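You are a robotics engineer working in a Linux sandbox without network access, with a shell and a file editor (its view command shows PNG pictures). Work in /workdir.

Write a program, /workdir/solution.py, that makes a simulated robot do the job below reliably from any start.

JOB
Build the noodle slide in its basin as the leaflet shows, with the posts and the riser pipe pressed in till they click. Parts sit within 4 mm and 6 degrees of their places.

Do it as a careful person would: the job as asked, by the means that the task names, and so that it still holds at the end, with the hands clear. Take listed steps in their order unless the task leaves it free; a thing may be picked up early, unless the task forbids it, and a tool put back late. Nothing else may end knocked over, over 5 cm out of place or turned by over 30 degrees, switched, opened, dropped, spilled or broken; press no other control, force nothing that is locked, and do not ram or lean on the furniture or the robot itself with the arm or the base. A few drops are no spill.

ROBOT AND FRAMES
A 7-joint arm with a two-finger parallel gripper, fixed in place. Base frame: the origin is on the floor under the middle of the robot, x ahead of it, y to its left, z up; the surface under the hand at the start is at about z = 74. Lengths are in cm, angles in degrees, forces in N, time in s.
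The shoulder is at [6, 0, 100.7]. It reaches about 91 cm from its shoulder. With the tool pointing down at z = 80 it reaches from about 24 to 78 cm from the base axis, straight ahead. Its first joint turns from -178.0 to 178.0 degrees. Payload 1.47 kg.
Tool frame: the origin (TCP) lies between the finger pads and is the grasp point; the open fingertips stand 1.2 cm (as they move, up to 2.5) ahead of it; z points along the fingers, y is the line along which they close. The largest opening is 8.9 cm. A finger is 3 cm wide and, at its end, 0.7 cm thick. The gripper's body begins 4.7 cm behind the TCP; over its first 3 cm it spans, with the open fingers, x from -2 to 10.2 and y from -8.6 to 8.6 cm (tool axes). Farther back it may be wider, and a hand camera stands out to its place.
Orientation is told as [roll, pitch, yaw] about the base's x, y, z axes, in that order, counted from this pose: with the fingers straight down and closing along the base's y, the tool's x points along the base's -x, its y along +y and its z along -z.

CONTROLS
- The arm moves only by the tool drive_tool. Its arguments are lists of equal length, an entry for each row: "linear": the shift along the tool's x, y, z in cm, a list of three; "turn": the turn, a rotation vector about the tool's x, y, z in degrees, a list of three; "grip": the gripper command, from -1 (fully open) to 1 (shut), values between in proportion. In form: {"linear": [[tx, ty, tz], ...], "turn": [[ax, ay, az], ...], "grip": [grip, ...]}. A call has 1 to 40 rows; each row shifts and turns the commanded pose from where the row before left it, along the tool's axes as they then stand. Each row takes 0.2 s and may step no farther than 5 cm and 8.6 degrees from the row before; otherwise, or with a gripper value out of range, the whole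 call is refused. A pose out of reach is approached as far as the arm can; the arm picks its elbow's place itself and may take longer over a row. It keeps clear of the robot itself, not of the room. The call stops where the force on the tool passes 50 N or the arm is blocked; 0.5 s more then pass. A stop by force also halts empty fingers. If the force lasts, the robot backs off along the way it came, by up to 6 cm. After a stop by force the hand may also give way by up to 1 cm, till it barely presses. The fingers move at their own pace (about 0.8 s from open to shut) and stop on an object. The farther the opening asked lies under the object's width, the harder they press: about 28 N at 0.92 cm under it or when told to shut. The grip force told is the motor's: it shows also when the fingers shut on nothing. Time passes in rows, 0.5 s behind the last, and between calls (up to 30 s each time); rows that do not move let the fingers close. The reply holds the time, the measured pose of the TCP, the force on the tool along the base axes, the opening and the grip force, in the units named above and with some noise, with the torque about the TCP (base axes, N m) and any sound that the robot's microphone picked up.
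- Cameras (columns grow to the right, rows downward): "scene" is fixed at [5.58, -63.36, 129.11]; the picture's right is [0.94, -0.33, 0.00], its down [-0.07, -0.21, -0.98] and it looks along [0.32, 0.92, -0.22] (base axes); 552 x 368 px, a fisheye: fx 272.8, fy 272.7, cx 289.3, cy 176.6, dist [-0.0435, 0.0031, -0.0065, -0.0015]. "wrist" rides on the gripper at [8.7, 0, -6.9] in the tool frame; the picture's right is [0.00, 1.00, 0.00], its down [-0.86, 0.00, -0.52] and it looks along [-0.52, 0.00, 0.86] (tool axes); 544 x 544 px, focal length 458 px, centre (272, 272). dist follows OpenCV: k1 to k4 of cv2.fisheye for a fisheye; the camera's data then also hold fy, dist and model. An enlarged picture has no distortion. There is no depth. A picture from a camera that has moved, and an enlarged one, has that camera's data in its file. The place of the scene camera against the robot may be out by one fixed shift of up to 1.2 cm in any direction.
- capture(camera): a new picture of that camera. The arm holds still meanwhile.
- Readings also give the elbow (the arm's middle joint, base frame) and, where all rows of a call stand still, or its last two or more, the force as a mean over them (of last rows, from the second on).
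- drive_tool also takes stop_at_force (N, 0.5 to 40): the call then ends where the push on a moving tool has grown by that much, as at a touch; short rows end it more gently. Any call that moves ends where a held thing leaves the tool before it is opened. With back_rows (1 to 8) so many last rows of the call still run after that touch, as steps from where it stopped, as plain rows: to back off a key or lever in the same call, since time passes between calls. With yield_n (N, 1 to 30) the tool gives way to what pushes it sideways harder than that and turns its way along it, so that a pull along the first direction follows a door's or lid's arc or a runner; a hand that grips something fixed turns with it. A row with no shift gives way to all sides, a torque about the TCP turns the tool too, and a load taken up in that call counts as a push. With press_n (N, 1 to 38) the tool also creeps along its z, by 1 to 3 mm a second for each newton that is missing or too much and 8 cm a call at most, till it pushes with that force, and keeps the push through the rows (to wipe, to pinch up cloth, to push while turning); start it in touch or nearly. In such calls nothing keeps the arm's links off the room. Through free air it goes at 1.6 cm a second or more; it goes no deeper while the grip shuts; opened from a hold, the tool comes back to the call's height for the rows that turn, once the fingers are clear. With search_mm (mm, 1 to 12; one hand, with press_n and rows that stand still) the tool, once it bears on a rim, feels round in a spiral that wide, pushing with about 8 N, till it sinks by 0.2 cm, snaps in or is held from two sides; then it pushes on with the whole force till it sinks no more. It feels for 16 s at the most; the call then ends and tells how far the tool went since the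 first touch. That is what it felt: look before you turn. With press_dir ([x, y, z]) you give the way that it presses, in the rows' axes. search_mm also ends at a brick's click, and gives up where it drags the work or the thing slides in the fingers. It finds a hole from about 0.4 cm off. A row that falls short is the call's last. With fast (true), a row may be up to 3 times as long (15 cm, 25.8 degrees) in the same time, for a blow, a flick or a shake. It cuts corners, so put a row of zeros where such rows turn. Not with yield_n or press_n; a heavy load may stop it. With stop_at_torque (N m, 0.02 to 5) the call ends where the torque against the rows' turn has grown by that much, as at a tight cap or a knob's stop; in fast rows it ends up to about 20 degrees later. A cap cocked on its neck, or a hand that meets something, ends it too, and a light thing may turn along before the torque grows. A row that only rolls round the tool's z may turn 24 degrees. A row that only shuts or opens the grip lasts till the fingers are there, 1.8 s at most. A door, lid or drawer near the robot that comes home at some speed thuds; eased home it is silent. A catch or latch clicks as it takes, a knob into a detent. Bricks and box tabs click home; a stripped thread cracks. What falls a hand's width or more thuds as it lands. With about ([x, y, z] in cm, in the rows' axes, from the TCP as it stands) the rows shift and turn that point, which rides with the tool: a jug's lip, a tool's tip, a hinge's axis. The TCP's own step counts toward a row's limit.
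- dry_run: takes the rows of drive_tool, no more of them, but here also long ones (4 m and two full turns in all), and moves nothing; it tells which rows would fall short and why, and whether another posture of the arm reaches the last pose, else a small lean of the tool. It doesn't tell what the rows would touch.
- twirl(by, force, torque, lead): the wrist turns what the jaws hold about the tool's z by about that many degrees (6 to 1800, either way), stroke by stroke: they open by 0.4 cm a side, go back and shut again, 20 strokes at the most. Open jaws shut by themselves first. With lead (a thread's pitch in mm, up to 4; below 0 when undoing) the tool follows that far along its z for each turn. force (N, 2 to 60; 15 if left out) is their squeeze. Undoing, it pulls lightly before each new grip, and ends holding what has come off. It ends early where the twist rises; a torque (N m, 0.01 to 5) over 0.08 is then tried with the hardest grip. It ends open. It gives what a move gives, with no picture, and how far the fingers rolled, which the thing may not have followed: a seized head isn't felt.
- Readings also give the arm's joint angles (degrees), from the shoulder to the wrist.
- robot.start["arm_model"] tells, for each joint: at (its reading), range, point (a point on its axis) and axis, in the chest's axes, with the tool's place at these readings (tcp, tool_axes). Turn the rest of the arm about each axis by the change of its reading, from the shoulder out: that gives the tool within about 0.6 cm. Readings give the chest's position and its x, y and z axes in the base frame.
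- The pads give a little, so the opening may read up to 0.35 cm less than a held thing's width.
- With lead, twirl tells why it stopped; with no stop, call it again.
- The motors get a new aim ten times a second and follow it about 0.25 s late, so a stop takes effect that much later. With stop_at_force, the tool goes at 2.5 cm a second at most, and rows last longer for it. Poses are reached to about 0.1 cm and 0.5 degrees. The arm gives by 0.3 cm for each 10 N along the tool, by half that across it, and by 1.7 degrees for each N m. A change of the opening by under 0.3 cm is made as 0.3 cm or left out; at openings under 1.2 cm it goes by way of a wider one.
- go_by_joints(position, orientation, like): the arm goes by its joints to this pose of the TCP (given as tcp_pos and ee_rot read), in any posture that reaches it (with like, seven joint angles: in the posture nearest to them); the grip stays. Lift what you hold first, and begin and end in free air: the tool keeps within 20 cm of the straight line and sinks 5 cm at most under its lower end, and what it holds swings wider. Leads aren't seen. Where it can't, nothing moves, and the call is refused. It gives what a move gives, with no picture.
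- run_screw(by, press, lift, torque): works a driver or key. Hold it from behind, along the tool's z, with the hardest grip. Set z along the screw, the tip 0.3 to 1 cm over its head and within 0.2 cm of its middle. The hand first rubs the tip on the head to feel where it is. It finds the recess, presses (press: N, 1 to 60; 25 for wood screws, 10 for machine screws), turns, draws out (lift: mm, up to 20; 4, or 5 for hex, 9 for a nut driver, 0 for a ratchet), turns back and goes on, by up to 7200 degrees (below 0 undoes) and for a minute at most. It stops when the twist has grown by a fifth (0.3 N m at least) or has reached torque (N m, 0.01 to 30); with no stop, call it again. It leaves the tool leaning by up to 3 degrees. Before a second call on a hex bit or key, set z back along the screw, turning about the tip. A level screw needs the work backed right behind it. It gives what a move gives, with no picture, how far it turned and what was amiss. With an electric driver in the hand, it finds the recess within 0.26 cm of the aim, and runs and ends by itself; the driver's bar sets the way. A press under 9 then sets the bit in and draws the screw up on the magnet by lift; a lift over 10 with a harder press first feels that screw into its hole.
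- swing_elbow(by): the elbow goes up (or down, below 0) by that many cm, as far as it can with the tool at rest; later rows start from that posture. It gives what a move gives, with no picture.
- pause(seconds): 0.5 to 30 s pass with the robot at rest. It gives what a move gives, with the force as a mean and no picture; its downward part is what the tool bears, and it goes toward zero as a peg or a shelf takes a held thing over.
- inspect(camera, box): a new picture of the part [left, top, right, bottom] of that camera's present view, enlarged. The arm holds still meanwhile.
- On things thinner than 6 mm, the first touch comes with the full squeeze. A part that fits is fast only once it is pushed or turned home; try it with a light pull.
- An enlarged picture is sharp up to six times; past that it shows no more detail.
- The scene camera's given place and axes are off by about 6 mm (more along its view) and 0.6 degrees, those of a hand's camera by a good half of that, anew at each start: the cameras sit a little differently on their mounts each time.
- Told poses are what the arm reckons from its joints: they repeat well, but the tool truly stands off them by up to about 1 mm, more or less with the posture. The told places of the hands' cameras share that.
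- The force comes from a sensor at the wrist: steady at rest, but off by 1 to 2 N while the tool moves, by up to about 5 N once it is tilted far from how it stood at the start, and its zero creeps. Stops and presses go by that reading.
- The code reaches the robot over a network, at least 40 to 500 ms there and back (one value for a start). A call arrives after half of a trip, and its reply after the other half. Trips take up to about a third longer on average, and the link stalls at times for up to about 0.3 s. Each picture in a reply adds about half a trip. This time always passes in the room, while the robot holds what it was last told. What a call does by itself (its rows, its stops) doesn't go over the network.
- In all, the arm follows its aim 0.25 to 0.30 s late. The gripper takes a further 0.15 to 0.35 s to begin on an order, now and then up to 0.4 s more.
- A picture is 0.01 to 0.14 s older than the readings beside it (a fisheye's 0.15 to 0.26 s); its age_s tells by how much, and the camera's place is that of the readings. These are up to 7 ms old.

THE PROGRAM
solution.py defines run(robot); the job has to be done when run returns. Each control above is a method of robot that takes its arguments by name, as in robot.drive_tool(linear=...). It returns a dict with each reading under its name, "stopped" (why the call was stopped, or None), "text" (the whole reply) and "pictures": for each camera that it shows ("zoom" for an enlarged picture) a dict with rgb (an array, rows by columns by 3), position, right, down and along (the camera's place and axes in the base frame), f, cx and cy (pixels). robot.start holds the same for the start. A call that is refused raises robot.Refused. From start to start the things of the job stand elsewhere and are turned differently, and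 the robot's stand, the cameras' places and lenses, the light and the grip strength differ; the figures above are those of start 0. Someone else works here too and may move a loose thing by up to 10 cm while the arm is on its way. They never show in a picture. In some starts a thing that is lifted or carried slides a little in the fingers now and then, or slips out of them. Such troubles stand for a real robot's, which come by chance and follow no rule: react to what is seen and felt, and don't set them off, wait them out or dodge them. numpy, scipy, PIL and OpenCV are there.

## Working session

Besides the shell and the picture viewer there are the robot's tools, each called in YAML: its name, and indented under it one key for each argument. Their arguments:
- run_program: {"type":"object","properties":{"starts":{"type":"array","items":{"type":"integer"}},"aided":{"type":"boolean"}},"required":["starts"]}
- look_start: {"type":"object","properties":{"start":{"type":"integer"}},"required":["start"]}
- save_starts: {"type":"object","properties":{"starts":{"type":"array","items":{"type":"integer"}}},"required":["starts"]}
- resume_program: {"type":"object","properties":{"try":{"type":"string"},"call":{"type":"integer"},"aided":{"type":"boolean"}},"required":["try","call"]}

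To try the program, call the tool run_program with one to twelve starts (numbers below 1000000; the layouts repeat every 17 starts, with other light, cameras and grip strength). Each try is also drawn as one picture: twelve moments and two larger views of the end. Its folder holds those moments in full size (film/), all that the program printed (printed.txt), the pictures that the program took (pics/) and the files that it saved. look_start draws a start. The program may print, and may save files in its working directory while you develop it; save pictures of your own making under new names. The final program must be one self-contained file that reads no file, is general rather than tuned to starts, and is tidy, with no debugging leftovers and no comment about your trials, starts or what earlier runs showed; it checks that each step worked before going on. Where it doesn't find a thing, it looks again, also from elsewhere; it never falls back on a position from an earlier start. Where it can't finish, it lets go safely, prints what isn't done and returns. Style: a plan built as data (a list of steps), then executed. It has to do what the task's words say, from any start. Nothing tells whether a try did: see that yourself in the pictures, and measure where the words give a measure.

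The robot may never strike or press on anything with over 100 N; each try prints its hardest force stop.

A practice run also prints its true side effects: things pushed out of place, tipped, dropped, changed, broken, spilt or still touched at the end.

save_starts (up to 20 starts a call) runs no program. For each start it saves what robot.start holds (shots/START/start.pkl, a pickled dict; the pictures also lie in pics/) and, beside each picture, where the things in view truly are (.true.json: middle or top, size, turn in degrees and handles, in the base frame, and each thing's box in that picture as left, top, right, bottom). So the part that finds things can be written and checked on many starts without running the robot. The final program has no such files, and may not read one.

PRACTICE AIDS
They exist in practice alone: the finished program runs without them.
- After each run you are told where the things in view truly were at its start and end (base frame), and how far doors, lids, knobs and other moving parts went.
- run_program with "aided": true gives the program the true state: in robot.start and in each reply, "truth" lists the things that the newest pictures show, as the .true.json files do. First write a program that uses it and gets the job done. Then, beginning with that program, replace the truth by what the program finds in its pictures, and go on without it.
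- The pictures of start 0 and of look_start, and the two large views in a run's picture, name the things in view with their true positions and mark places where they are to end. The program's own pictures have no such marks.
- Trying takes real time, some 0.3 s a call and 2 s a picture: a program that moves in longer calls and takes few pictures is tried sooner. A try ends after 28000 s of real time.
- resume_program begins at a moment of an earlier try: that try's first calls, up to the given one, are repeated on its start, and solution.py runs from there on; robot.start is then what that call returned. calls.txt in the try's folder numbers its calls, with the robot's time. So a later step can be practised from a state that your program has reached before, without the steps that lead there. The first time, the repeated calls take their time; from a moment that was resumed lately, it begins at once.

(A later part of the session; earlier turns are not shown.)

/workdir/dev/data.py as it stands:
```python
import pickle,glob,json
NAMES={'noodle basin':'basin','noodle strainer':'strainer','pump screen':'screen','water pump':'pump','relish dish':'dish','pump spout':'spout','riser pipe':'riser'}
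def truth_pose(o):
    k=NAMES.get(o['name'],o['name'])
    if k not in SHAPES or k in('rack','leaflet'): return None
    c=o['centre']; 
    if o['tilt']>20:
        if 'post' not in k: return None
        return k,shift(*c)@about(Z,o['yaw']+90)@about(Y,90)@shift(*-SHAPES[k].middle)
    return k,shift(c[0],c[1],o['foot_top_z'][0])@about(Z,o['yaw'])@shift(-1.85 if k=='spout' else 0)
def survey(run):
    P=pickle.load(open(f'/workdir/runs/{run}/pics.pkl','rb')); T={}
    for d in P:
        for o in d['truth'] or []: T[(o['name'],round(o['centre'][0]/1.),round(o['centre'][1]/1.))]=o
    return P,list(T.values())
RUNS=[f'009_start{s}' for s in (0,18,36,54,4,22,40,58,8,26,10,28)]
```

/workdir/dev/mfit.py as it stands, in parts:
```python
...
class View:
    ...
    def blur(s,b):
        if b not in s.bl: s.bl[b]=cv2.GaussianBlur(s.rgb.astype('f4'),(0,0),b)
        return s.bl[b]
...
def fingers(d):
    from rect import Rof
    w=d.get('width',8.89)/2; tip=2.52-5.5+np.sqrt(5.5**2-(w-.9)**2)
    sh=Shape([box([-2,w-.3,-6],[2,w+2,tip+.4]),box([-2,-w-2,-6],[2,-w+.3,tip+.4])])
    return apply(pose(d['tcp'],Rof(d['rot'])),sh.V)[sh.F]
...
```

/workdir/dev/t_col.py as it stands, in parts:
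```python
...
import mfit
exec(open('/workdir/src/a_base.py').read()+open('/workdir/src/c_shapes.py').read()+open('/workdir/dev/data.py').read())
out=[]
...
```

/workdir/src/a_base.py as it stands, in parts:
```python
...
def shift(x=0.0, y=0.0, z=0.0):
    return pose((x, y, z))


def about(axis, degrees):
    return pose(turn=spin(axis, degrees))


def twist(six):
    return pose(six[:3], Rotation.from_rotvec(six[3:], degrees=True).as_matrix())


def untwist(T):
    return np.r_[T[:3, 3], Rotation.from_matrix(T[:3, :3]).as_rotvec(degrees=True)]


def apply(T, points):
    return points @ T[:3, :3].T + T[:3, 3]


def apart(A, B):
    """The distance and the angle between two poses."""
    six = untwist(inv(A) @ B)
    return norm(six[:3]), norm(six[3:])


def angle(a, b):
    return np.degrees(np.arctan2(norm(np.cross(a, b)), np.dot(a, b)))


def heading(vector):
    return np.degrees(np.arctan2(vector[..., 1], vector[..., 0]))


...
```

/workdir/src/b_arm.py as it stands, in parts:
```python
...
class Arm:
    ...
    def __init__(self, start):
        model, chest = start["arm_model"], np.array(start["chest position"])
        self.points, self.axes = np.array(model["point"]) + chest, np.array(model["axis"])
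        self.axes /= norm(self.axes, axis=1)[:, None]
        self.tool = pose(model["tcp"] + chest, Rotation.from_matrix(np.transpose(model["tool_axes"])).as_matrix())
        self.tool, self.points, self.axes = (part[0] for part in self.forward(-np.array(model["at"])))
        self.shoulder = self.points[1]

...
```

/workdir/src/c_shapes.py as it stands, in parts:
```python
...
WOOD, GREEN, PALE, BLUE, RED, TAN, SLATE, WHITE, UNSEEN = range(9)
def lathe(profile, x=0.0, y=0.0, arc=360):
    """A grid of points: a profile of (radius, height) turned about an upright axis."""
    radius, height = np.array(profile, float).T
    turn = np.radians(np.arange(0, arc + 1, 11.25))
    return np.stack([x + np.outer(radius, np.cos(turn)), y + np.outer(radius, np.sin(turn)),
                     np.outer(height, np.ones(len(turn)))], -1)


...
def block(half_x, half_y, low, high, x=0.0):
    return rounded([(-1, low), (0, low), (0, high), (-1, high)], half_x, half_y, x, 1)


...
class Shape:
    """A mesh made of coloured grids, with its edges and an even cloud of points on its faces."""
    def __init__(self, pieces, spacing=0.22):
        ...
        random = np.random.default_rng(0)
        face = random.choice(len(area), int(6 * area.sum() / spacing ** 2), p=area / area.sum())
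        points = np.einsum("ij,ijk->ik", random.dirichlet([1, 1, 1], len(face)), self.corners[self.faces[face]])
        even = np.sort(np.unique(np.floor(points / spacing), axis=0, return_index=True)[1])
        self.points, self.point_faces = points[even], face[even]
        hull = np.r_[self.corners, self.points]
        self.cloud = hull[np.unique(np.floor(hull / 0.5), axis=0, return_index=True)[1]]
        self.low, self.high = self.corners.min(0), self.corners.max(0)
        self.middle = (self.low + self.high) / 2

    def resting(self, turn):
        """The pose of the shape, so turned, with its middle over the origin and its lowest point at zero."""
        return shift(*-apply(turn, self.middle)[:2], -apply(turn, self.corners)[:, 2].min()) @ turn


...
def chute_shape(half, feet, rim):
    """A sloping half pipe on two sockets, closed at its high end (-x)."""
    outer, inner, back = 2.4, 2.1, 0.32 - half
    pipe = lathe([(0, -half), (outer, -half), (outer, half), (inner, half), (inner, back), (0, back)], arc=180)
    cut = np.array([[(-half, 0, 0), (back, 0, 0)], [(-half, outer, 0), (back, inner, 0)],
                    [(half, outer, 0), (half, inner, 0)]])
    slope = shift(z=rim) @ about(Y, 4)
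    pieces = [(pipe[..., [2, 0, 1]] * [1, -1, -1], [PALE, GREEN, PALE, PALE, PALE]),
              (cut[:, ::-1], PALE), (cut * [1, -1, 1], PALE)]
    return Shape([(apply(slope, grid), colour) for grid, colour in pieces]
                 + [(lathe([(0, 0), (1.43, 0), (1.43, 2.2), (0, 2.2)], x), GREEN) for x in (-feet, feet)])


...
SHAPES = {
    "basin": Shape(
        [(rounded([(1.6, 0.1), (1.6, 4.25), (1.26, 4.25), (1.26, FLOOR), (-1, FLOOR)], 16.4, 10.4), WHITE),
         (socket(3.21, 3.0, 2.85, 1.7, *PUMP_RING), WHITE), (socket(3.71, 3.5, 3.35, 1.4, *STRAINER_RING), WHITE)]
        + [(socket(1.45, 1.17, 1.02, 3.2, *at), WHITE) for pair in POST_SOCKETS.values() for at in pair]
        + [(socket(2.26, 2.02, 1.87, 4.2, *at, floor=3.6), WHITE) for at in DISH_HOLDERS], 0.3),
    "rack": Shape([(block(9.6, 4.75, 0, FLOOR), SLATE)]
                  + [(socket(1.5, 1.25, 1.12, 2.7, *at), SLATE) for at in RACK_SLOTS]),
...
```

View /workdir/pics/b.png

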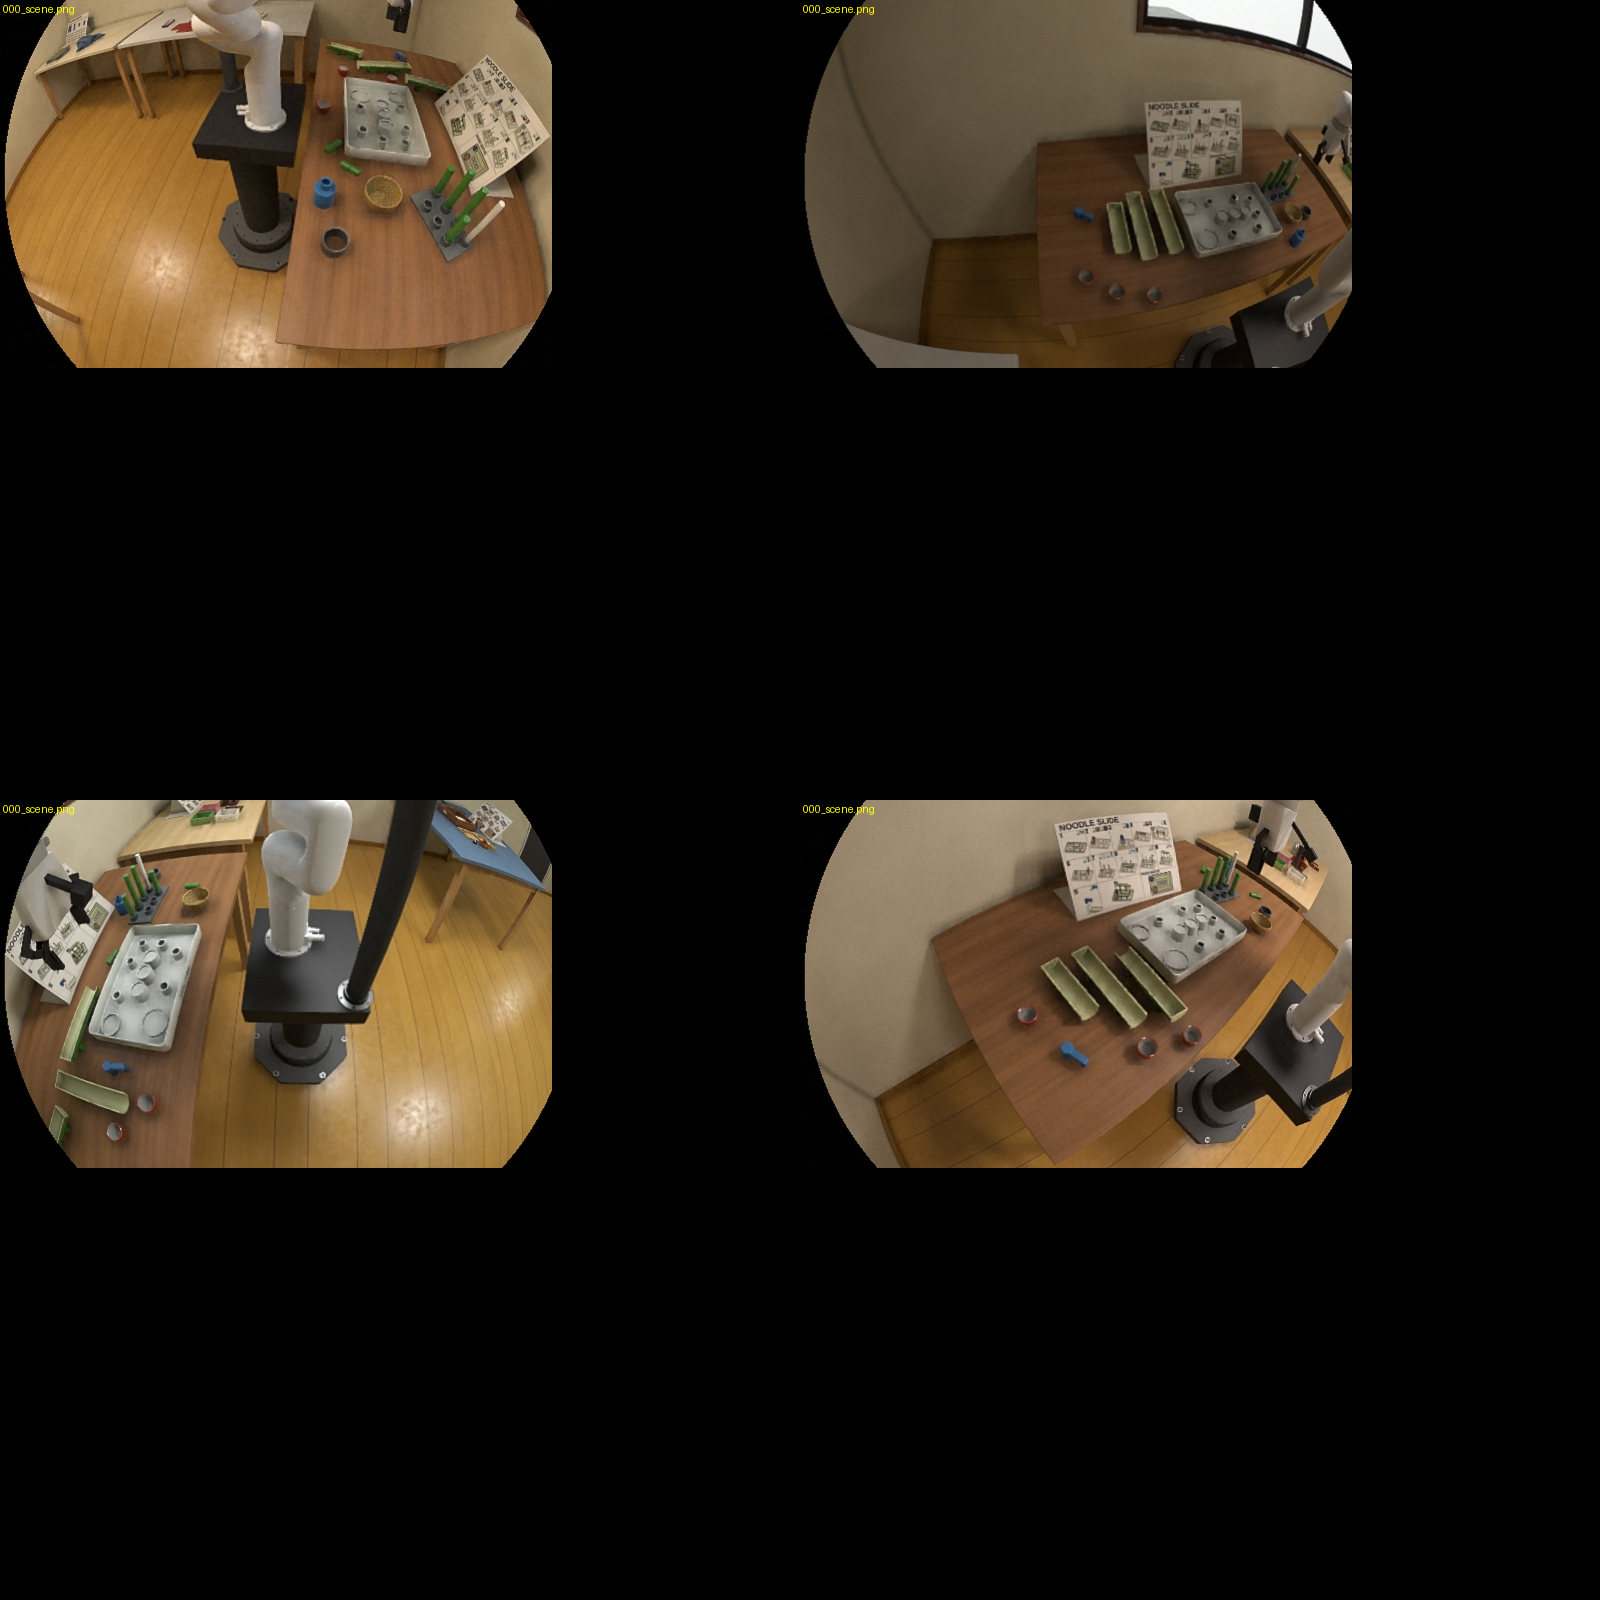

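```bash
cd /workdir && python - <<'E'
s=open('src/c_shapes.py').read()
s=s.replace('''    "rack": Shape(''','''    "leaflet": Shape([(apply(shift(z=1) @ about(Y, 30), block(0.15, 21, 0, 29.7, 0.15)), WHITE),
                      (block(9.8, 20, 0, 0.3, 10.2), WHITE)], 0.45),
    "rack": Shape(''')
s=s.replace('''        self.middle = (self.low + self.high) / 2
''','''        self.middle = (self.low + self.high) / 2
        self.radius = norm(self.corners - self.middle, axis=1).max()
''')
s+='''ROUND = {"strainer", "screen", "pump", "dish", "short post", "medium post", "tall post", "riser"}
RODS = ("riser", "tall post", "medium post", "short post")
FIXTURES = ("basin", "leaflet", "rack")


def rest_turns(kind):
    """The ways a thing can lie on the table, the upright one first."""
    if kind in FIXTURES:
        return [about(X, 0)]
    if kind in ROUND:
        return [about(Y, tilt) for tilt in ((0, 90) if kind in RODS + ("pump", "screen") else (0, 90, 180))]
    return [about(X, roll) for roll in ((0, 90, -90, 180) if kind == "spout" else (0, 70, -70, 180))]


def hand_boxes(opening):
    """Boxes (x, y, z from; x, y, z to) round the half of the hand with y > 0, in tool axes; the finger first."""
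    pad, tip = opening / 2, fingertip(opening)
    return np.array([(-1.6, pad, tip - 4.15, 1.6, pad + 0.72, tip),
                     (-0.8, pad, tip - 4.2, 0.8, pad + 1.42, tip - 0.8),
                     (-1.4, pad, tip - 5.4, 1.4, pad + 1.8, tip - 4.0),
                     (-1.2, 0, -10, 1.2, pad + 3.4, tip - 4.7),
                     (-1.2, 0, -10, 1.2, 0.75 * pad + 6.1, tip - 5.9),
                     (-2.8, -1, -16, 3.4, 5.7, -4.3),
                     (-4.3, -1, -30, 4.3, 5.7, -7),
                     (-6.3, -1, -12.8, 0, 2.2, -7.8),
                     (7, -1, -11, 11.6, 2.6, -6.2),
                     (0, -1, -13.8, 9.5, 2, -8.7)])


def fingertip(opening):
    """How far the fingertips stand ahead of the TCP."""
    return np.sqrt(5.5 ** 2 - (opening / 2 - 0.9) ** 2) - 2.98


@dataclass(eq=False)
class Thing:
    kind: str
    local: np.ndarray
    on: "Thing" = None

    @property
    def shape(self):
        return SHAPES[self.kind]

    @property
    def pose(self):
        return self.local if self.on is None else self.on.pose @ self.local

    @property
    def middle(self):
        return apply(self.pose, self.shape.middle)

    @property
    def tilt(self):
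        return angle(self.pose[:3, 2], Z)

'''
open('src/c_shapes.py','w').write(s)
E
cat > src/d_vision.py <<'E'

# ---------------------------------------------------------------- pictures

HUES = [(WOOD, [(0.18, -0.12), (0.29, -0.27), (0.38, -0.46)]), (TAN, [(0.15, -0.29), (0.32, -0.8)]),
        (PALE, [(0, -0.22), (0.03, -0.52)]), (WHITE, [(0.06, -0.09), (-0.02, 0.04), (0.09, 0)]),
        (GREEN, [(-0.17, -0.25), (-0.5, -0.8), (-0.1, -1.0)]), (BLUE, [(-0.2, 0.24), (-0.7, 0.5)]),
        (RED, [(0.5, -0.1), (0.6, -0.55), (1.1, -0.6)])]
AGREES = np.eye(9, dtype=bool)
AGREES[WHITE, SLATE] = AGREES[SLATE, WHITE] = True
PIXEL = 0.35
MAP_CORNER, MAP_SIZE = np.array([10.0, -66.0]), (260, 440)
ON_TABLE, ANY_POSE = (3, 3, 0, 0, 0, 20), (3, 3, 1, 15, 15, 20)
COARSE, FINE = (1.2, 1.0, 0.7, 0.5, 0.35, 0.25, 0.15, 0.1), (0.45, 0.3, 0.2, 0.12, 0.07)


@lru_cache
def hue_table():
    """The nearest colour for each log(R/G), log(B/G) from -1.28 in steps of 0.01."""
    lines = [(colour, np.linspace(a, b, 30)) for colour, line in HUES for a, b in zip(line, line[1:])]
    nearest = cKDTree(np.concatenate([line for _, line in lines])).query(np.moveaxis(np.mgrid[:256, :256], 0, 2) / 100 - 1.28)[1]
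    return np.array([colour for colour, _ in lines], np.uint8)[nearest // 30]


def hues(rgb):
    logs = np.log(rgb + 4.0)
    return logs[..., ::2] - logs[..., 1:2]


def own_colours(shape):
    return AGREES[np.unique(shape.colours)].any(0)


@dataclass
class Optics:
    """What is learnt about the camera: how it sits on its mount, and the hue of white."""
    mount: np.ndarray = field(default_factory=lambda: np.zeros(6))
    white: tuple = (0.0, 0.0)


class View:
    """One picture of the wrist camera, with the fingers that hide part of it."""

    def __init__(self, picture, hand, opening, optics):
        self.rgb, self.focal, self.optics, self.hand = picture["rgb"], picture["f"], optics, hand
        self.centre, self.size = np.array([picture["cx"], picture["cy"]]) - 0.5, np.array(self.rgb.shape[1::-1])
        axes = np.c_[picture["right"], picture["down"], picture["along"]]
        self.told = pose(picture["position"], Rotation.from_matrix(axes).as_matrix())
        self.fingers = []
        for box in hand_boxes(opening)[:3]:
            low, high = box[:3] - (0.2, 0.12, 0), box[3:] + 0.2
            shape = apply(pose((low + high) / 2 * [1, 1, 0]), block(*(high - low)[:2] / 2, low[2], high[2]))
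            for grid in (shape[:, ::2], shape[:, ::2] * [1, -1, 1]):
                quads = np.stack([grid[:-1, :-1], grid[:-1, 1:], grid[1:, 1:], grid[1:, :-1]], 2)
                self.fingers.append(apply(hand, quads[:, :, [0, 1, 2, 0, 2, 3]].reshape(-1, 3, 3)))
        self.fingers = np.concatenate(self.fingers)
        self.kept = {}

    def _keep(self, key, make):
        if key not in self.kept:
            self.kept[key] = make()
        return self.kept[key]

    @property
    def eye(self):
        return self._keep(self.optics.mount.tobytes(), lambda: self.told @ twist(self.optics.mount))

    def blurred(self, sigma):
        return self._keep(sigma, lambda: cv2.GaussianBlur(self.rgb.astype(np.float32), (0, 0), sigma))

    @property
    def colours(self):
        def classify():
            image = self.blurred(0.7)
            index = np.clip((hues(image) - self.optics.white + 1.285) * 100, 0, 255).astype(int)
            colours = hue_table()[index[..., 0], index[..., 1]]
            colours[(colours == WHITE) & (image[..., 1] < 0.55 * np.median(image[..., 1]))] = SLATE
            return colours
        return self._keep(self.optics.white, classify)

    def local(self, points):
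        return (points - self.eye[:3, 3]) @ self.eye[:3, :3]

    def project(self, points):
        local = self.local(points)
        return local[..., :2] / np.maximum(local[..., 2:], 0.5) * self.focal + self.centre

    def within(self, pixels, margin=4):
        return ((pixels > margin) & (pixels < self.size - 1 - margin)).all(-1)

    def may_show(self, thing):
        local = self.local(thing.middle)
        return abs(local[:2]).max() < 0.6 * local[2] + 1.2 * thing.shape.radius

    def facing(self, thing):
        """The thing's corners, and which of its faces are turned to the camera."""
        shape, T = thing.shape, thing.pose
        toward = apply(inv(T), self.eye[:3, 3]) - shape.corners[shape.faces[:, 0]]
        return apply(T, shape.corners), (shape.normals * toward).sum(1) > 0

    def triangles(self, things):
        found = [np.zeros((0, 3, 3))]
        for thing in filter(self.may_show, things):
            corners, front = self.facing(thing)
            found.append(corners[thing.shape.faces[front]])
        return np.concatenate(found)

    def covered(self, pixels, depths, triangles):
        """Which of these pixels have a triangle nearer than their depth."""
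        depth = self.local(triangles)[..., 2]
        flat = self.project(triangles).astype(np.float32)
        low, high = flat.min(1), flat.max(1)
        near = ((depth > 0.5).all(1) & (high > pixels.min(0, initial=1e4)).all(1)
                & (low < pixels.max(0, initial=-1)).all(1))
        flat, depth, low, high, (u, v) = flat[near], depth[near], low[near].T, high[near].T, pixels.T[..., None]
        i, j = np.nonzero((u > low[0]) & (u < high[0]) & (v > low[1]) & (v < high[1]))
        a, b = (np.roll(flat[j] - pixels[i, None], k, 1) for k in (-1, -2))
        share = a[..., 0] * b[..., 1] - a[..., 1] * b[..., 0]
        share /= share.sum(1, keepdims=True) + 1e-12
        hit = (share >= 0).all(1) & ((share / depth[j]).sum(1) * (depths[i] - 0.1) > 1)
        return np.bincount(i[hit], minlength=len(pixels)) > 0

    def visible(self, points, triangles):
        pixels = self.project(points)
        seen = self.within(pixels)
        seen[seen] = ~self.covered(pixels[seen], self.local(points[seen])[:, 2], np.r_[triangles, self.fingers])
        return seen

    def outline(self, thing, others):
        """Points on the thing's visible edges: place, pixel, outward normal, weight, and whether on its contour."""
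        shape, (corners, front) = thing.shape, self.facing(thing)
        one, other = front[shape.beside].T
        drawn = np.flatnonzero((one != other) | (shape.sharp & one))
        ends = self.project(corners)[shape.edges[drawn]]
        length = norm(ends[:, 1] - ends[:, 0], axis=1) + 1e-6
        spacing = max(5.0, min(length.sum(), 2e4) / 1200)
        count = np.clip(np.ceil(length / spacing), 1, 200).astype(int)
        k = np.repeat(np.arange(len(drawn)), count)
        along = ((np.arange(len(k)) - (np.cumsum(count) - count)[k] + 0.5) / count[k])[:, None]
        points = corners[shape.edges[drawn[k], 0]] * (1 - along) + corners[shape.edges[drawn[k], 1]] * along
        own = corners[shape.faces[front]]
        seen = self.visible(points, np.r_[own, others])
        points, k = points[seen], k[seen]
        pixels, edge = self.project(points), drawn[k]
        normals = (ends[k, 1] - ends[k, 0])[:, ::-1] * [1, -1] / length[k, None]
        face = np.where(one[edge], *shape.beside[edge].T)
        inward = self.project(corners[shape.faces[face]].mean(1)) - pixels
        normals *= np.where((inward * normals).sum(1) > 0, -1, 1)[:, None]
        contour = one[edge] != other[edge]
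        contour[contour] = ~self.covered((pixels + 2 * normals)[contour], np.full(contour.sum(), 1e3), own)
        return points, pixels, normals, (length / count)[k] / spacing, contour

    def nearest_edges(self, shape, pixels, normals, contour, reach):
        """How far along each normal the picture has the likeliest edge, and how far that is to be trusted."""
        step = max(0.5, reach / 12)
        offsets = np.arange(-reach - 2 * step, reach + 2.01 * step, step)
        where = (pixels[:, None] + offsets[:, None] * normals[:, None]).astype(np.float32)
        side = (1.5 * normals[:, None, ::-1] * [1, -1]).astype(np.float32)

        def profile(image):
            return sum(cv2.remap(image, where + k * side, None, cv2.INTER_CUBIC, borderMode=cv2.BORDER_REPLICATE)
                       for k in (-1, 0, 1)) / 3

        light = profile(self.blurred(0.7 if reach < 9 else 1.6))
        slope = norm(light[:, 2:] - light[:, :-2], axis=2) / (2 * step)
        before, here, after = slope[:, :-2], slope[:, 1:-1], slope[:, 2:]
        own = profile(cv2.blur(own_colours(shape).astype(np.float32)[self.colours], (5, 5)))
        border = np.clip((own[:, :-4] - own[:, 4:]) * 1.25 / min(step, 1.25), 0, 1) * contour[:, None]
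        liking = 1 + min(reach, 8) / 2 * border
        score = ((here >= after) & (here > before)) * here / (here + 6) * liking
        score *= np.exp(-0.5 * (offsets[2:-2] / (0.55 * reach)) ** 2)
        best = np.arange(len(pixels)), score.argmax(1)
        between = np.clip(0.5 * (before - after)[best] / ((before - 2 * here + after)[best] - 1e-6), -0.5, 0.5)
        trust = (score[best] > 0) * here[best] ** 2 / (here[best] ** 2 + 16)
        return offsets[2:-2][best[1]] + step * between, trust, liking[best]

    def skin(self, thing, others, count=300):
        """The pixels of some visible points of the thing, their own colours, and the share of the thing they show."""
        shape, (corners, front) = thing.shape, self.facing(thing)
        chosen = np.flatnonzero(front[shape.point_faces])[:count]
        points, faces = apply(thing.pose, shape.points[chosen]), shape.point_faces[chosen]
        rays = self.eye[:3, 3] - points
        squarely = (shape.normals[faces] @ thing.pose[:3, :3].T * rays).sum(1) > 0.3 * norm(rays, axis=1)
        points, faces = points[squarely], faces[squarely]
        bare = ~self.covered(self.project(points), self.local(points)[:, 2], corners[shape.faces[front]])
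        seen = bare & self.visible(points, others)
        return self.project(points[seen]).round().astype(int), shape.colours[faces[seen]], seen.sum() / max(bare.sum(), 1)


# ---------------------------------------------------------------- fitting shapes to pictures

def fit(thing, views, others, freedom=ON_TABLE, reaches=FINE, frame=None, calibrate=False):
    """The thing, moved till its edges lie on those in the pictures.

    freedom: how far it may be off along and about the axes of the frame (by default the base's, at its middle).
    """
    frame = pose(thing.middle) if frame is None else frame
    views = [view for view in views if view.may_show(thing)]
    hiding = [view.triangles(others) for view in views]
    spread = np.r_[freedom, calibrate * np.array([0.3, 0.3, 0.3, 0.4, 0.4, 0.4])] + 1e-6
    moved, start = np.zeros(6), thing.pose
    thing = Thing(thing.kind, start)
    for reach in reaches:
        rows = [np.zeros((0, 15))]
        for view, triangles in zip(views, hiding):
            points, pixels, normals, weight, contour = view.outline(thing, triangles)
            if len(points) < 5:
                continue
            local = view.local(points)
            span = np.clip(reach * view.focal / np.median(local[:, 2]), 1.5, 24)
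            offset, trust, liking = view.nearest_edges(thing.shape, pixels, normals, contour, span)
            pull = view.focal / local[:, 2:] * np.c_[normals, -(normals * local[:, :2]).sum(1) / local[:, 2]]
            framed = pull @ view.eye[:3, :3].T @ frame[:3, :3]
            lever = apply(inv(frame), points) - moved[:3]
            rows.append(np.c_[framed, np.radians(np.cross(lever, framed)), -pull, -np.radians(np.cross(local, pull)),
                              offset, weight * trust * liking, np.full(len(offset), max(0.4, span / 4))])
        rows = np.concatenate(rows)
        if not len(rows):
            break
        slopes, (offset, weight, scale), change = rows[:, :12], rows[:, 12:].T, np.zeros(12)
        so_far = np.r_[moved, views[0].optics.mount]
        for _ in range(6):
            weighted = slopes.T * weight / (1 + ((offset - slopes @ change) / scale) ** 2) / (3 * scale) ** 2
            change = np.linalg.solve(weighted @ slopes + np.diag(spread ** -2),
                                     weighted @ offset - (spread > 1e-5) * so_far / spread ** 2)
        moved = np.r_[moved[:3] + change[:3], untwist(twist(change[:6]) @ twist(moved))[3:]]
        thing.local = frame @ twist(moved) @ inv(frame) @ start
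        if calibrate:
            views[0].optics.mount = views[0].optics.mount + change[6:]
    return thing


@dataclass
class Evidence:
    """How many whole views of a thing there are, and the shares of its colours and edges that they bear out."""
    seen: float
    colour: float
    edges: float

    @property
    def score(self):
        return self.colour * self.edges


def evidence(thing, views, others):
    seen, colour, edges = 0.0, np.array([0, 1e-6]), np.array([0, 1e-6])
    for view in views:
        if not view.may_show(thing):
            continue
        triangles = view.triangles(others)
        pixels, colours, share = view.skin(thing, triangles)
        if share < 0.1:
            continue
        seen += share
        colour += share * np.array([AGREES[colours, view.colours[pixels[:, 1], pixels[:, 0]]].mean(), 1])
        _, pixels, normals, weight, contour = view.outline(thing, triangles)
        if len(pixels) > 4:
            offset, trust, _ = view.nearest_edges(thing.shape, pixels, normals, contour, 3)
            edges += share * np.array([np.average(trust * np.exp(-(offset / 1.3) ** 2), weights=weight), 1])
    return Evidence(seen, colour[0] / colour[1], edges[0] / edges[1])


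def table_map(view, known):
    """The picture's colours laid onto the table, without the fingers and the things that are known."""
    colours = view.colours.copy()
    for thing in [None] + known:
        mask = np.zeros_like(colours)
        triangles = view.fingers if thing is None else view.triangles([thing])
        for triangle in view.project(triangles[(view.local(triangles)[..., 2] > 0.5).all(1)]):
            cv2.fillConvexPoly(mask, triangle.round().astype(np.int32), 1)
        mask = cv2.dilate(mask, np.ones((7, 7))) > 0
        if thing is not None and thing.kind != "leaflet":
            mask &= np.isin(colours, thing.shape.colours) | (thing.kind != "basin") & own_colours(thing.shape)[colours]
        colours[mask] = UNSEEN
    grid = np.moveaxis(np.mgrid[:MAP_SIZE[0], :MAP_SIZE[1]], 0, 2) * PIXEL + MAP_CORNER
    where = view.project(np.dstack([grid, np.full(MAP_SIZE, TABLE)])).astype(np.float32)
    return cv2.remap(colours, where, None, cv2.INTER_NEAREST, borderValue=UNSEEN)


def template(thing, eye):
    """The thing's colours as the eye would see them on the table map, and the map's index of their corner."""
    points = apply(thing.pose, thing.shape.points)
    order = np.argsort(points[:, 2])
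    rays = points[order] - eye
    cells = ((eye[:2] + rays[:, :2] * (TABLE - eye[2]) / np.minimum(rays[:, 2:], -8) - MAP_CORNER) / PIXEL).round()
    corner = cells.min(0).astype(int) - 3
    cells = cells.astype(int) - corner
    colours = np.zeros(cells.max(0) + 4, np.uint8)
    colours[cells[:, 0], cells[:, 1]] = thing.shape.colours[thing.shape.point_faces[order]]
    size = 3 if thing.kind != "leaflet" else 7
    return np.where(colours, colours, cv2.morphologyEx(colours, cv2.MORPH_CLOSE, np.ones((size, size)),
                                                       borderType=cv2.BORDER_CONSTANT, borderValue=0)), corner


def guesses(kind, view, flat, turns):
    """Likely poses of a thing of this kind, each with a score, from the patches of its colour on a table map."""
    shape, eye, found = SHAPES[kind], view.eye[:3, 3], []
    own, unseen = own_colours(shape)[flat], flat == UNSEEN
    marks = flat == RED if kind == "dish" else own
    marks = cv2.morphologyEx(marks.astype(np.uint8), cv2.MORPH_CLOSE, np.ones((3, 3)))
    _, _, patches, middles = cv2.connectedComponentsWithStats(marks)
    footprint = np.prod(np.sort(shape.high - shape.low)[1:]) / PIXEL ** 2
    layers = {colour: np.where(unseen, 0, AGREES[colour][flat] * 1.0 + own * 0.6 - 0.6).astype(np.float32)
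              for colour in np.unique(shape.colours)}
    layers[WOOD] = -own.astype(np.float32)
    layers = np.stack(list(layers.values()), 2), list(layers)
    for patch, middle in zip(patches[1:], middles[1:]):
        if not (0.06 if kind == "dish" else 0.2) * footprint < patch[4] < 30 * footprint:
            continue
        spot = np.r_[middle[::-1] * PIXEL + MAP_CORNER, TABLE]
        for turn in turns:
            rest = shape.resting(turn)
            height = apply(rest, shape.middle)[2]
            place = spot + (eye - spot) * [1, 1, 0] * height / (eye[2] - TABLE)
            whole = 1 if kind in ROUND and abs(turn[2, 2]) > 0.9 else 180 if kind in RODS else 360
            matches = []
            for yaw in range(0, whole, 10):
                thing = Thing(kind, pose(place) @ about(Z, yaw) @ rest)
                colours, corner = template(thing, eye)
                ring = (cv2.dilate(colours, np.ones((7, 7))) > 0) & (colours == 0)
                weights = np.stack([ring / ring.sum() if colour == WOOD else (colours == colour) / (colours > 0).sum()
                                    for colour in layers[1]], 2).astype(np.float32)
                play = np.maximum(abs(patch[[3, 2]] - colours.shape + 6) // 2 + 5, min(colours.shape) // 4)
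                low, size = corner - play, colours.shape + 2 * play
                window = cv2.warpAffine(layers[0], np.float32([[1, 0, -low[1]], [0, 1, -low[0]]]),
                                        (int(size[1]), int(size[0])))
                _, score, _, at = cv2.minMaxLoc(cv2.matchTemplate(window, weights, cv2.TM_CCORR))
                slide = (at[::-1] - play) * PIXEL * (1 - height / (eye[2] - TABLE))
                matches.append((score, Thing(kind, shift(*slide) @ thing.pose)))
            found += [match for match, before, after in zip(matches, matches[-1:] + matches, matches[1:] + matches[:1])
                      if match[0] >= max(before[0], after[0], 0.2)]
    return found


def same_pose(a, b, distance, degrees):
    """Whether two things of one kind lie alike, as far as their symmetry lets one tell."""
    if a.kind in ROUND:
        turned = angle(a.pose[:3, 2], b.pose[:3, 2])
        turned = min(turned, 180 - turned) if a.kind in RODS else turned
    else:
        turned = apart(a.pose, b.pose)[1]
    return norm(a.middle - b.middle) < distance and turned < degrees

E
cat > dev/t_vis.py <<'E'
import sys,time
for f in 'a_base b_arm c_shapes d_vision'.split(): exec(compile(open(f'/workdir/src/{f}.py').read(),f,'exec'))
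exec(open('/workdir/dev/data.py').read())
def Rof(e): return Rotation.from_euler('xyz',e,degrees=True).as_matrix()@np.diag([-1.,1,-1])
def load(run):
    P,T=survey(run); o=Optics(); V=[View(d['pic'],pose(d['tcp'],Rof(d['rot'])),d['width'],o) for d in P]
    return o,V,T
def draw(V,things,out,cols=3,sz=544,col=False):
    ims=[]
    pal=np.array([(90,55,30),(0,200,0),(200,255,120),(60,100,255),(255,0,0),(255,200,0),(0,120,120),(255,255,255),(0,0,0)],'u1')
    for v in V:
        im=pal[v.colours] if col else v.rgb.copy()
        for t in things:
            if v.may_show(t):
                _,u,_,_,c=v.outline(t,v.triangles([o for o in things if o is not t]))
                for a,cc in zip(u.round().astype(int),c): im[a[1]:a[1]+2,a[0]:a[0]+2]=(255,0,255) if cc else (0,255,255)
        ims.append(cv2.resize(im,(sz,sz),interpolation=cv2.INTER_AREA))
    while len(ims)%cols: ims.append(ims[0]*0)
    cv2.imwrite(out,np.vstack([np.hstack(ims[i:i+cols]) for i in range(0,len(ims),cols)])[...,::-1])
def white(V):
    px=np.concatenate([v.rgb[::4,::4].reshape(-1,3) for v in V]); px=px[px.max(1)<245]; lo=px.min(1)
    return tuple(np.median(hues(px[lo>np.percentile(lo,95)]),0))
if __name__=='__main__':
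    o,V,T=load(RUNS[int(sys.argv[1])]); o.white=white(V[:6]); print(o.white)
    known=[]
    for kind,n in [('basin',1),('leaflet',1),('rack',1),('long chute',2),('short chute',1),('strainer',1),('pump',1),('spout',1),('dish',3),('screen',1),('short post',2)]:
        t0=time.time(); G=[]
        for v in V[:6]: G+=guesses(kind,v,table_map(v,known),rest_turns(kind)[:1] if kind!='short post' else rest_turns(kind))
        G.sort(key=lambda g:-g[0]); t1=time.time(); C=[]
        for s,g in G:
            if len(C)<3+2*n and not any(same_pose(g,c[1],2,25) for c in C): C.append((s,g))
        R=[]
        for s,g in C:
            f=fit(g,V[:6],known,reaches=COARSE); e=evidence(f,V[:6],known); R.append((e.score,f))
            print(f'  {kind} g {s:.2f} {g.middle.round(1)} {heading(g.pose[:3,0]):.0f} -> {f.middle.round(1)} {heading(f.pose[:3,0]):.0f} seen {e.seen:.1f} c {e.colour:.2f} e {e.edges:.2f}')
        print(kind,len(G),round(t1-t0,1),round(time.time()-t1,1),[(t['centre'],t['yaw']) for t in T if NAMES.get(t['name'],t['name'])==kind])
        R.sort(key=lambda r:-r[0]); k=0
        for s,f in R:
            if k<n and all(norm(f.middle-q.middle)>2.5 for q in known): known.append(f); k+=1
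    draw(V[:6],known,'/workdir/pics/a.png',col=True)
E
python dev/t_vis.py 1
```

```text
(np.float64(0.06252035698133351), np.float64(-0.13353139262452274))
  basin g 0.95 [41.7  5.6 76.1] 90 -> [41.7  5.5 76.1] 90 seen 1.9 c 0.98 e 0.44
  basin g 0.95 [41.7  5.6 76.1] -90 -> [41.7  5.5 76.1] -90 seen 1.9 c 0.97 e 0.71
  basin g 0.46 [83.6  3.5 76.1] 90 -> [83.7  3.4 76.1] 89 seen 1.3 c 0.94 e 0.40
  basin g 0.45 [83.6  3.5 76.1] -90 -> [83.6  3.5 76.1] -90 seen 1.2 c 0.93 e 0.38
  basin g 0.44 [84.2 -8.3 76.1] 180 -> [84.3 -8.1 76.1] -179 seen 1.1 c 0.93 e 0.43
basin 29 1.2 2.3 [([41.7, 5.0, 76.1], -90.0)]
  leaflet g 0.50 [76.1  5.2 87.4] 180 -> [76.1  5.1 87.4] -177 seen 1.3 c 0.91 e 0.55
  leaflet g 0.44 [81.   7.5 87.4] 150 -> [81.1  7.8 87.4] 150 seen 1.4 c 0.91 e 0.38
  leaflet g 0.43 [75.8  2.4 87.4] 0 -> [76.2  2.2 87.4] 3 seen 1.0 c 0.82 e 0.62
  leaflet g 0.37 [ 81.8 -12.   87.4] -110 -> [ 82.6 -12.5  87.4] -111 seen 1.4 c 0.77 e 0.27
  leaflet g 0.36 [83.  15.2 87.4] 110 -> [83.  15.2 87.4] 110 seen 1.0 c 0.82 e 0.31
leaflet 8 0.4 0.5 []
  rack g 0.59 [ 55.3 -29.7  75.4] -60 -> [ 55.4 -29.7  75.3] -65 seen 2.0 c 0.77 e 0.64
  rack g 0.59 [ 55.3 -29.7  75.4] 120 -> [ 55.3 -29.7  75.3] 115 seen 2.0 c 0.83 e 0.44
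  rack g 0.49 [11.8 -0.8 75.4] -90 -> [11.6 -1.  75.4] -90 seen 1.2 c 0.99 e 0.29
  rack g 0.49 [11.8 -0.8 75.4] 90 -> [11.6 -1.  75.4] 90 seen 1.2 c 1.00 e 0.31
  rack g 0.30 [11.8 -3.9 75.4] -90 -> [11.6 -3.3 75.4] -90 seen 1.2 c 0.98 e 0.31
rack 12 0.6 1.0 []
  long chute g 0.81 [46.3 38.5 76.7] -170 -> [46.6 38.4 76.7] -172 seen 2.3 c 0.96 e 0.65
  long chute g 0.81 [65.1 29.1 76.7] 0 -> [65.1 29.3 76.7] 1 seen 2.0 c 0.94 e 0.72
  long chute g 0.80 [64.5 29.1 76.7] 180 -> [65.  29.3 76.7] 179 seen 1.9 c 0.91 e 0.60
  long chute g 0.64 [46.1 38.3 76.7] 10 -> [46.6 38.3 76.7] 7 seen 2.1 c 0.92 e 0.65
  long chute g 0.48 [27.3 52.1 76.7] 150 -> [27.2 51.8 76.7] 150 seen 1.5 c 0.79 e 0.62
  long chute g 0.40 [27.  51.7 76.7] -30 -> [27.3 51.7 76.7] -32 seen 1.5 c 0.70 e 0.67
  long chute g 0.29 [76.4 29.9 76.7] 0 -> [75.9 29.5 76.7] 1 seen 1.4 c 0.63 e 0.55
long chute 14 0.8 0.8 [([65.2, 28.8, 76.7], 1.0), ([46.6, 38.0, 76.7], -172.0)]
  short chute g 0.84 [29.9 50.2 76.6] 150 -> [30.  50.1 76.6] 150 seen 1.8 c 0.96 e 0.77
  short chute g 0.75 [30.6 49.9 76.6] -30 -> [30.1 50.  76.6] -32 seen 1.7 c 0.95 e 0.74
short chute 4 0.2 0.2 [([30.4, 49.7, 76.5], 150.0)]
  strainer g 0.92 [ 38.8 -25.3  76.2] 0 -> [ 38.7 -25.3  76.2] -1 seen 2.0 c 1.00 e 0.78
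  strainer g 0.65 [16.6 25.9 76.2] 0 -> [16.1 25.5 76.2] 3 seen 1.1 c 0.96 e 0.23
  strainer g 0.58 [16.1 43.9 76.2] 0 -> [16.  43.4 76.2] -2 seen 1.0 c 0.97 e 0.27
  strainer g 0.54 [ 17.2 -35.   76.2] 0 -> [ 16.8 -34.7  76.2] -2 seen 0.9 c 0.98 e 0.32
  strainer g 0.45 [16.3 65.7 76.2] 0 -> [15.9 65.4 76.2] 2 seen 0.6 c 0.99 e 0.23
strainer 8 0.1 0.3 [([38.6, -25.8, 76.2], -90.0)]
  pump g 0.63 [ 24.9 -26.6  77.6] 0 -> [ 25.2 -26.7  77.6] 1 seen 1.0 c 0.86 e 0.84
pump 1 0.1 0.0 [([25.0, -27.2, 77.6], -9.0)]
  spout g 0.64 [57.6 55.7 75.8] -50 -> [57.4 55.8 75.8] -51 seen 2.0 c 0.95 e 0.70
  spout g 0.50 [57.6 55.7 75.8] 130 -> [57.4 55.7 75.8] 138 seen 2.0 c 0.81 e 0.41
spout 4 0.1 0.1 [([57.7, 55.4, 75.8], -51.0)]
  dish g 0.64 [22.9  6.6 75.6] 0 -> [23.   6.5 75.6] -0 seen 1.0 c 0.88 e 0.74
  dish g 0.61 [48.4 30.6 75.6] 0 -> [48.5 30.2 75.6] -3 seen 2.8 c 0.73 e 0.62
  dish g 0.57 [29.4 32.2 75.6] 0 -> [29.3 32.1 75.6] 2 seen 1.0 c 0.82 e 0.67
dish 5 0.1 0.2 [([29.7, 31.7, 75.6], 68.0), ([48.6, 29.8, 75.6], 166.0), ([23.0, 6.0, 75.6], -141.0)]
  screen g 0.41 [14.2 -6.8 75.8] 0 -> [13.7 -7.1 75.8] -0 seen 1.5 c 1.00 e 0.22
  screen g 0.41 [ 17.7 -23.1  75.8] 0 -> [ 17.3 -23.1  75.8] -0 seen 1.0 c 0.95 e 0.30
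  screen g 0.40 [ 14.2 -10.2  75.8] 0 -> [13.8 -9.9 75.8] -1 seen 1.3 c 0.96 e 0.18
  screen g 0.39 [16.2 52.2 75.8] 0 -> [16.2 52.6 75.8] 0 seen 0.9 c 0.95 e 0.41
  screen g 0.34 [ 27.2 -38.3  75.8] 0 -> [ 26.9 -38.4  75.8] -0 seen 1.0 c 0.56 e 0.39
screen 6 0.1 0.3 [([28.1, -38.4, 75.8], -121.0)]
  short post g 0.88 [ 53.4 -21.7  76.8] 0 -> [ 53.2 -21.6  76.8] 1 seen 2.0 c 0.66 e 0.48
  short post g 0.88 [ 60.6 -30.4  75. ] 10 -> [ 60.7 -30.2  75. ] 24 seen 1.8 c 0.59 e 0.46
  short post g 0.86 [ 55.8 -35.7  76.8] 0 -> [ 55.1 -35.4  76.8] 2 seen 2.0 c 0.99 e 0.53
  short post g 0.85 [ 58.2 -24.7  75. ] 50 -> [ 58.2 -24.7  75. ] 33 seen 1.8 c 0.57 e 0.42
  short post g 0.78 [ 54.5 -27.   76.8] 0 -> [ 54.6 -27.2  76.7] 0 seen 2.0 c 0.55 e 0.34
  short post g 0.77 [ 56.9 -25.9  76.8] 0 -> [ 56.9 -26.1  76.8] -2 seen 2.0 c 0.86 e 0.52
  short post g 0.76 [ 54.2 -36.9  76.8] 0 -> [ 53.9 -37.1  76.8] 1 seen 2.0 c 0.47 e 0.48
short post 25 0.2 0.4 [([31.2, -17.1, 75.0], 54.0), ([26.6, -10.0, 75.0], -38.0)]
```

View /workdir/pics/a.png

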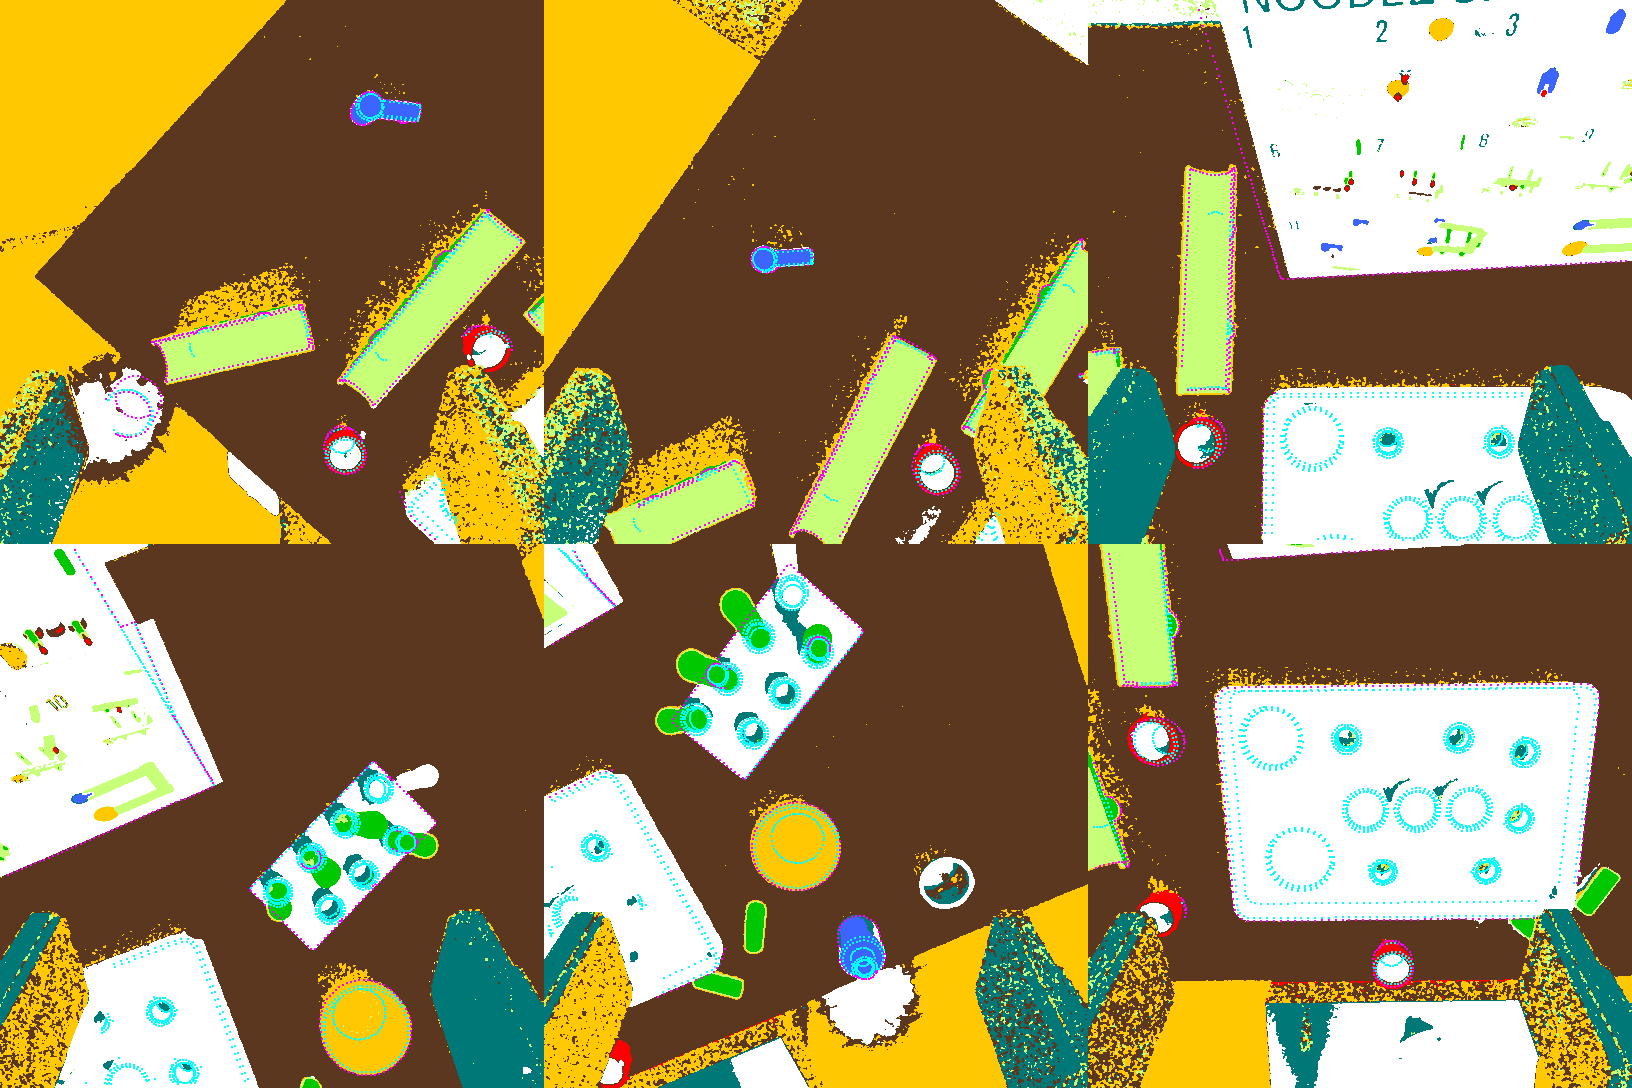

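```bash
cd /workdir && python - <<'E'
s=open('src/c_shapes.py').read()
s=s.replace("""+ [(lathe([(0, 0), (1.43, 0), (1.43, 2.2), (0, 2.2)], x), GREEN) for x in (-feet, feet)])""","""+ [(lathe([(0, 0), (1.43, 0), (1.43, rim - 2.25 - 0.07 * x), (0, rim - 2.25 - 0.07 * x)], x), GREEN)
                    for x in (-feet, feet)])""")
open('src/c_shapes.py','w').write(s)
s=open('src/d_vision.py').read()
s=s.replace("""            colours[(colours == WHITE) & (image[..., 1] < 0.55 * np.median(image[..., 1]))] = SLATE
""","""            around = cv2.resize(cv2.medianBlur(self.rgb[::8, ::8, 1].copy(), 31), colours.shape[::-1])
            colours[np.isin(colours, (WHITE, WOOD)) & (image[..., 1] < 0.45 * around)] = SLATE
""")
open('src/d_vision.py','w').write(s)
E
cat > dev/t_scr.py <<'E'
__name__='x'; exec(open('/workdir/dev/t_vis.py').read())
pal=np.array([(90,55,30),(0,200,0),(200,255,120),(60,100,255),(255,0,0),(255,200,0),(0,120,120),(255,255,255),(0,0,0)],'u1')
ims=[]
for run in RUNS:
    o,V,T=load(run); o.white=white(V[:6]); c=[t for t in T if t['name']=='pump screen'][0]['centre']
    for v in V[:6]:
        u=v.project(np.array(c)).astype(int)
        if v.within(u,45) and v.visible(np.array([c]),np.zeros((0,3,3)))[0]:
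            sl=np.s_[u[1]-45:u[1]+45,u[0]-45:u[0]+45]; ims.append(cv2.resize(np.vstack([v.rgb[sl],pal[v.colours[sl]]]),None,fx=1.7,fy=1.7))
while len(ims)%10: ims.append(ims[0]*0)
cv2.imwrite('/workdir/pics/a.png',np.vstack([np.hstack(ims[i:i+10]) for i in range(0,len(ims),10)])[...,::-1])
E
python dev/t_scr.py
```

```text
Traceback (most recent call last):
  File "/workdir/dev/t_scr.py", line 1, in <module>
    __name__='x'; exec(open('/workdir/dev/t_vis.py').read())
                  ~~~~^^^^^^^^^^^^^^^^^^^^^^^^^^^^^^^^^^^^^^
  File "<string>", line 2, in <module>
  File "c_shapes", line 165, in <module>
AttributeError: 'NoneType' object has no attribute '__dict__'. Did you mean: '__dir__'?
```

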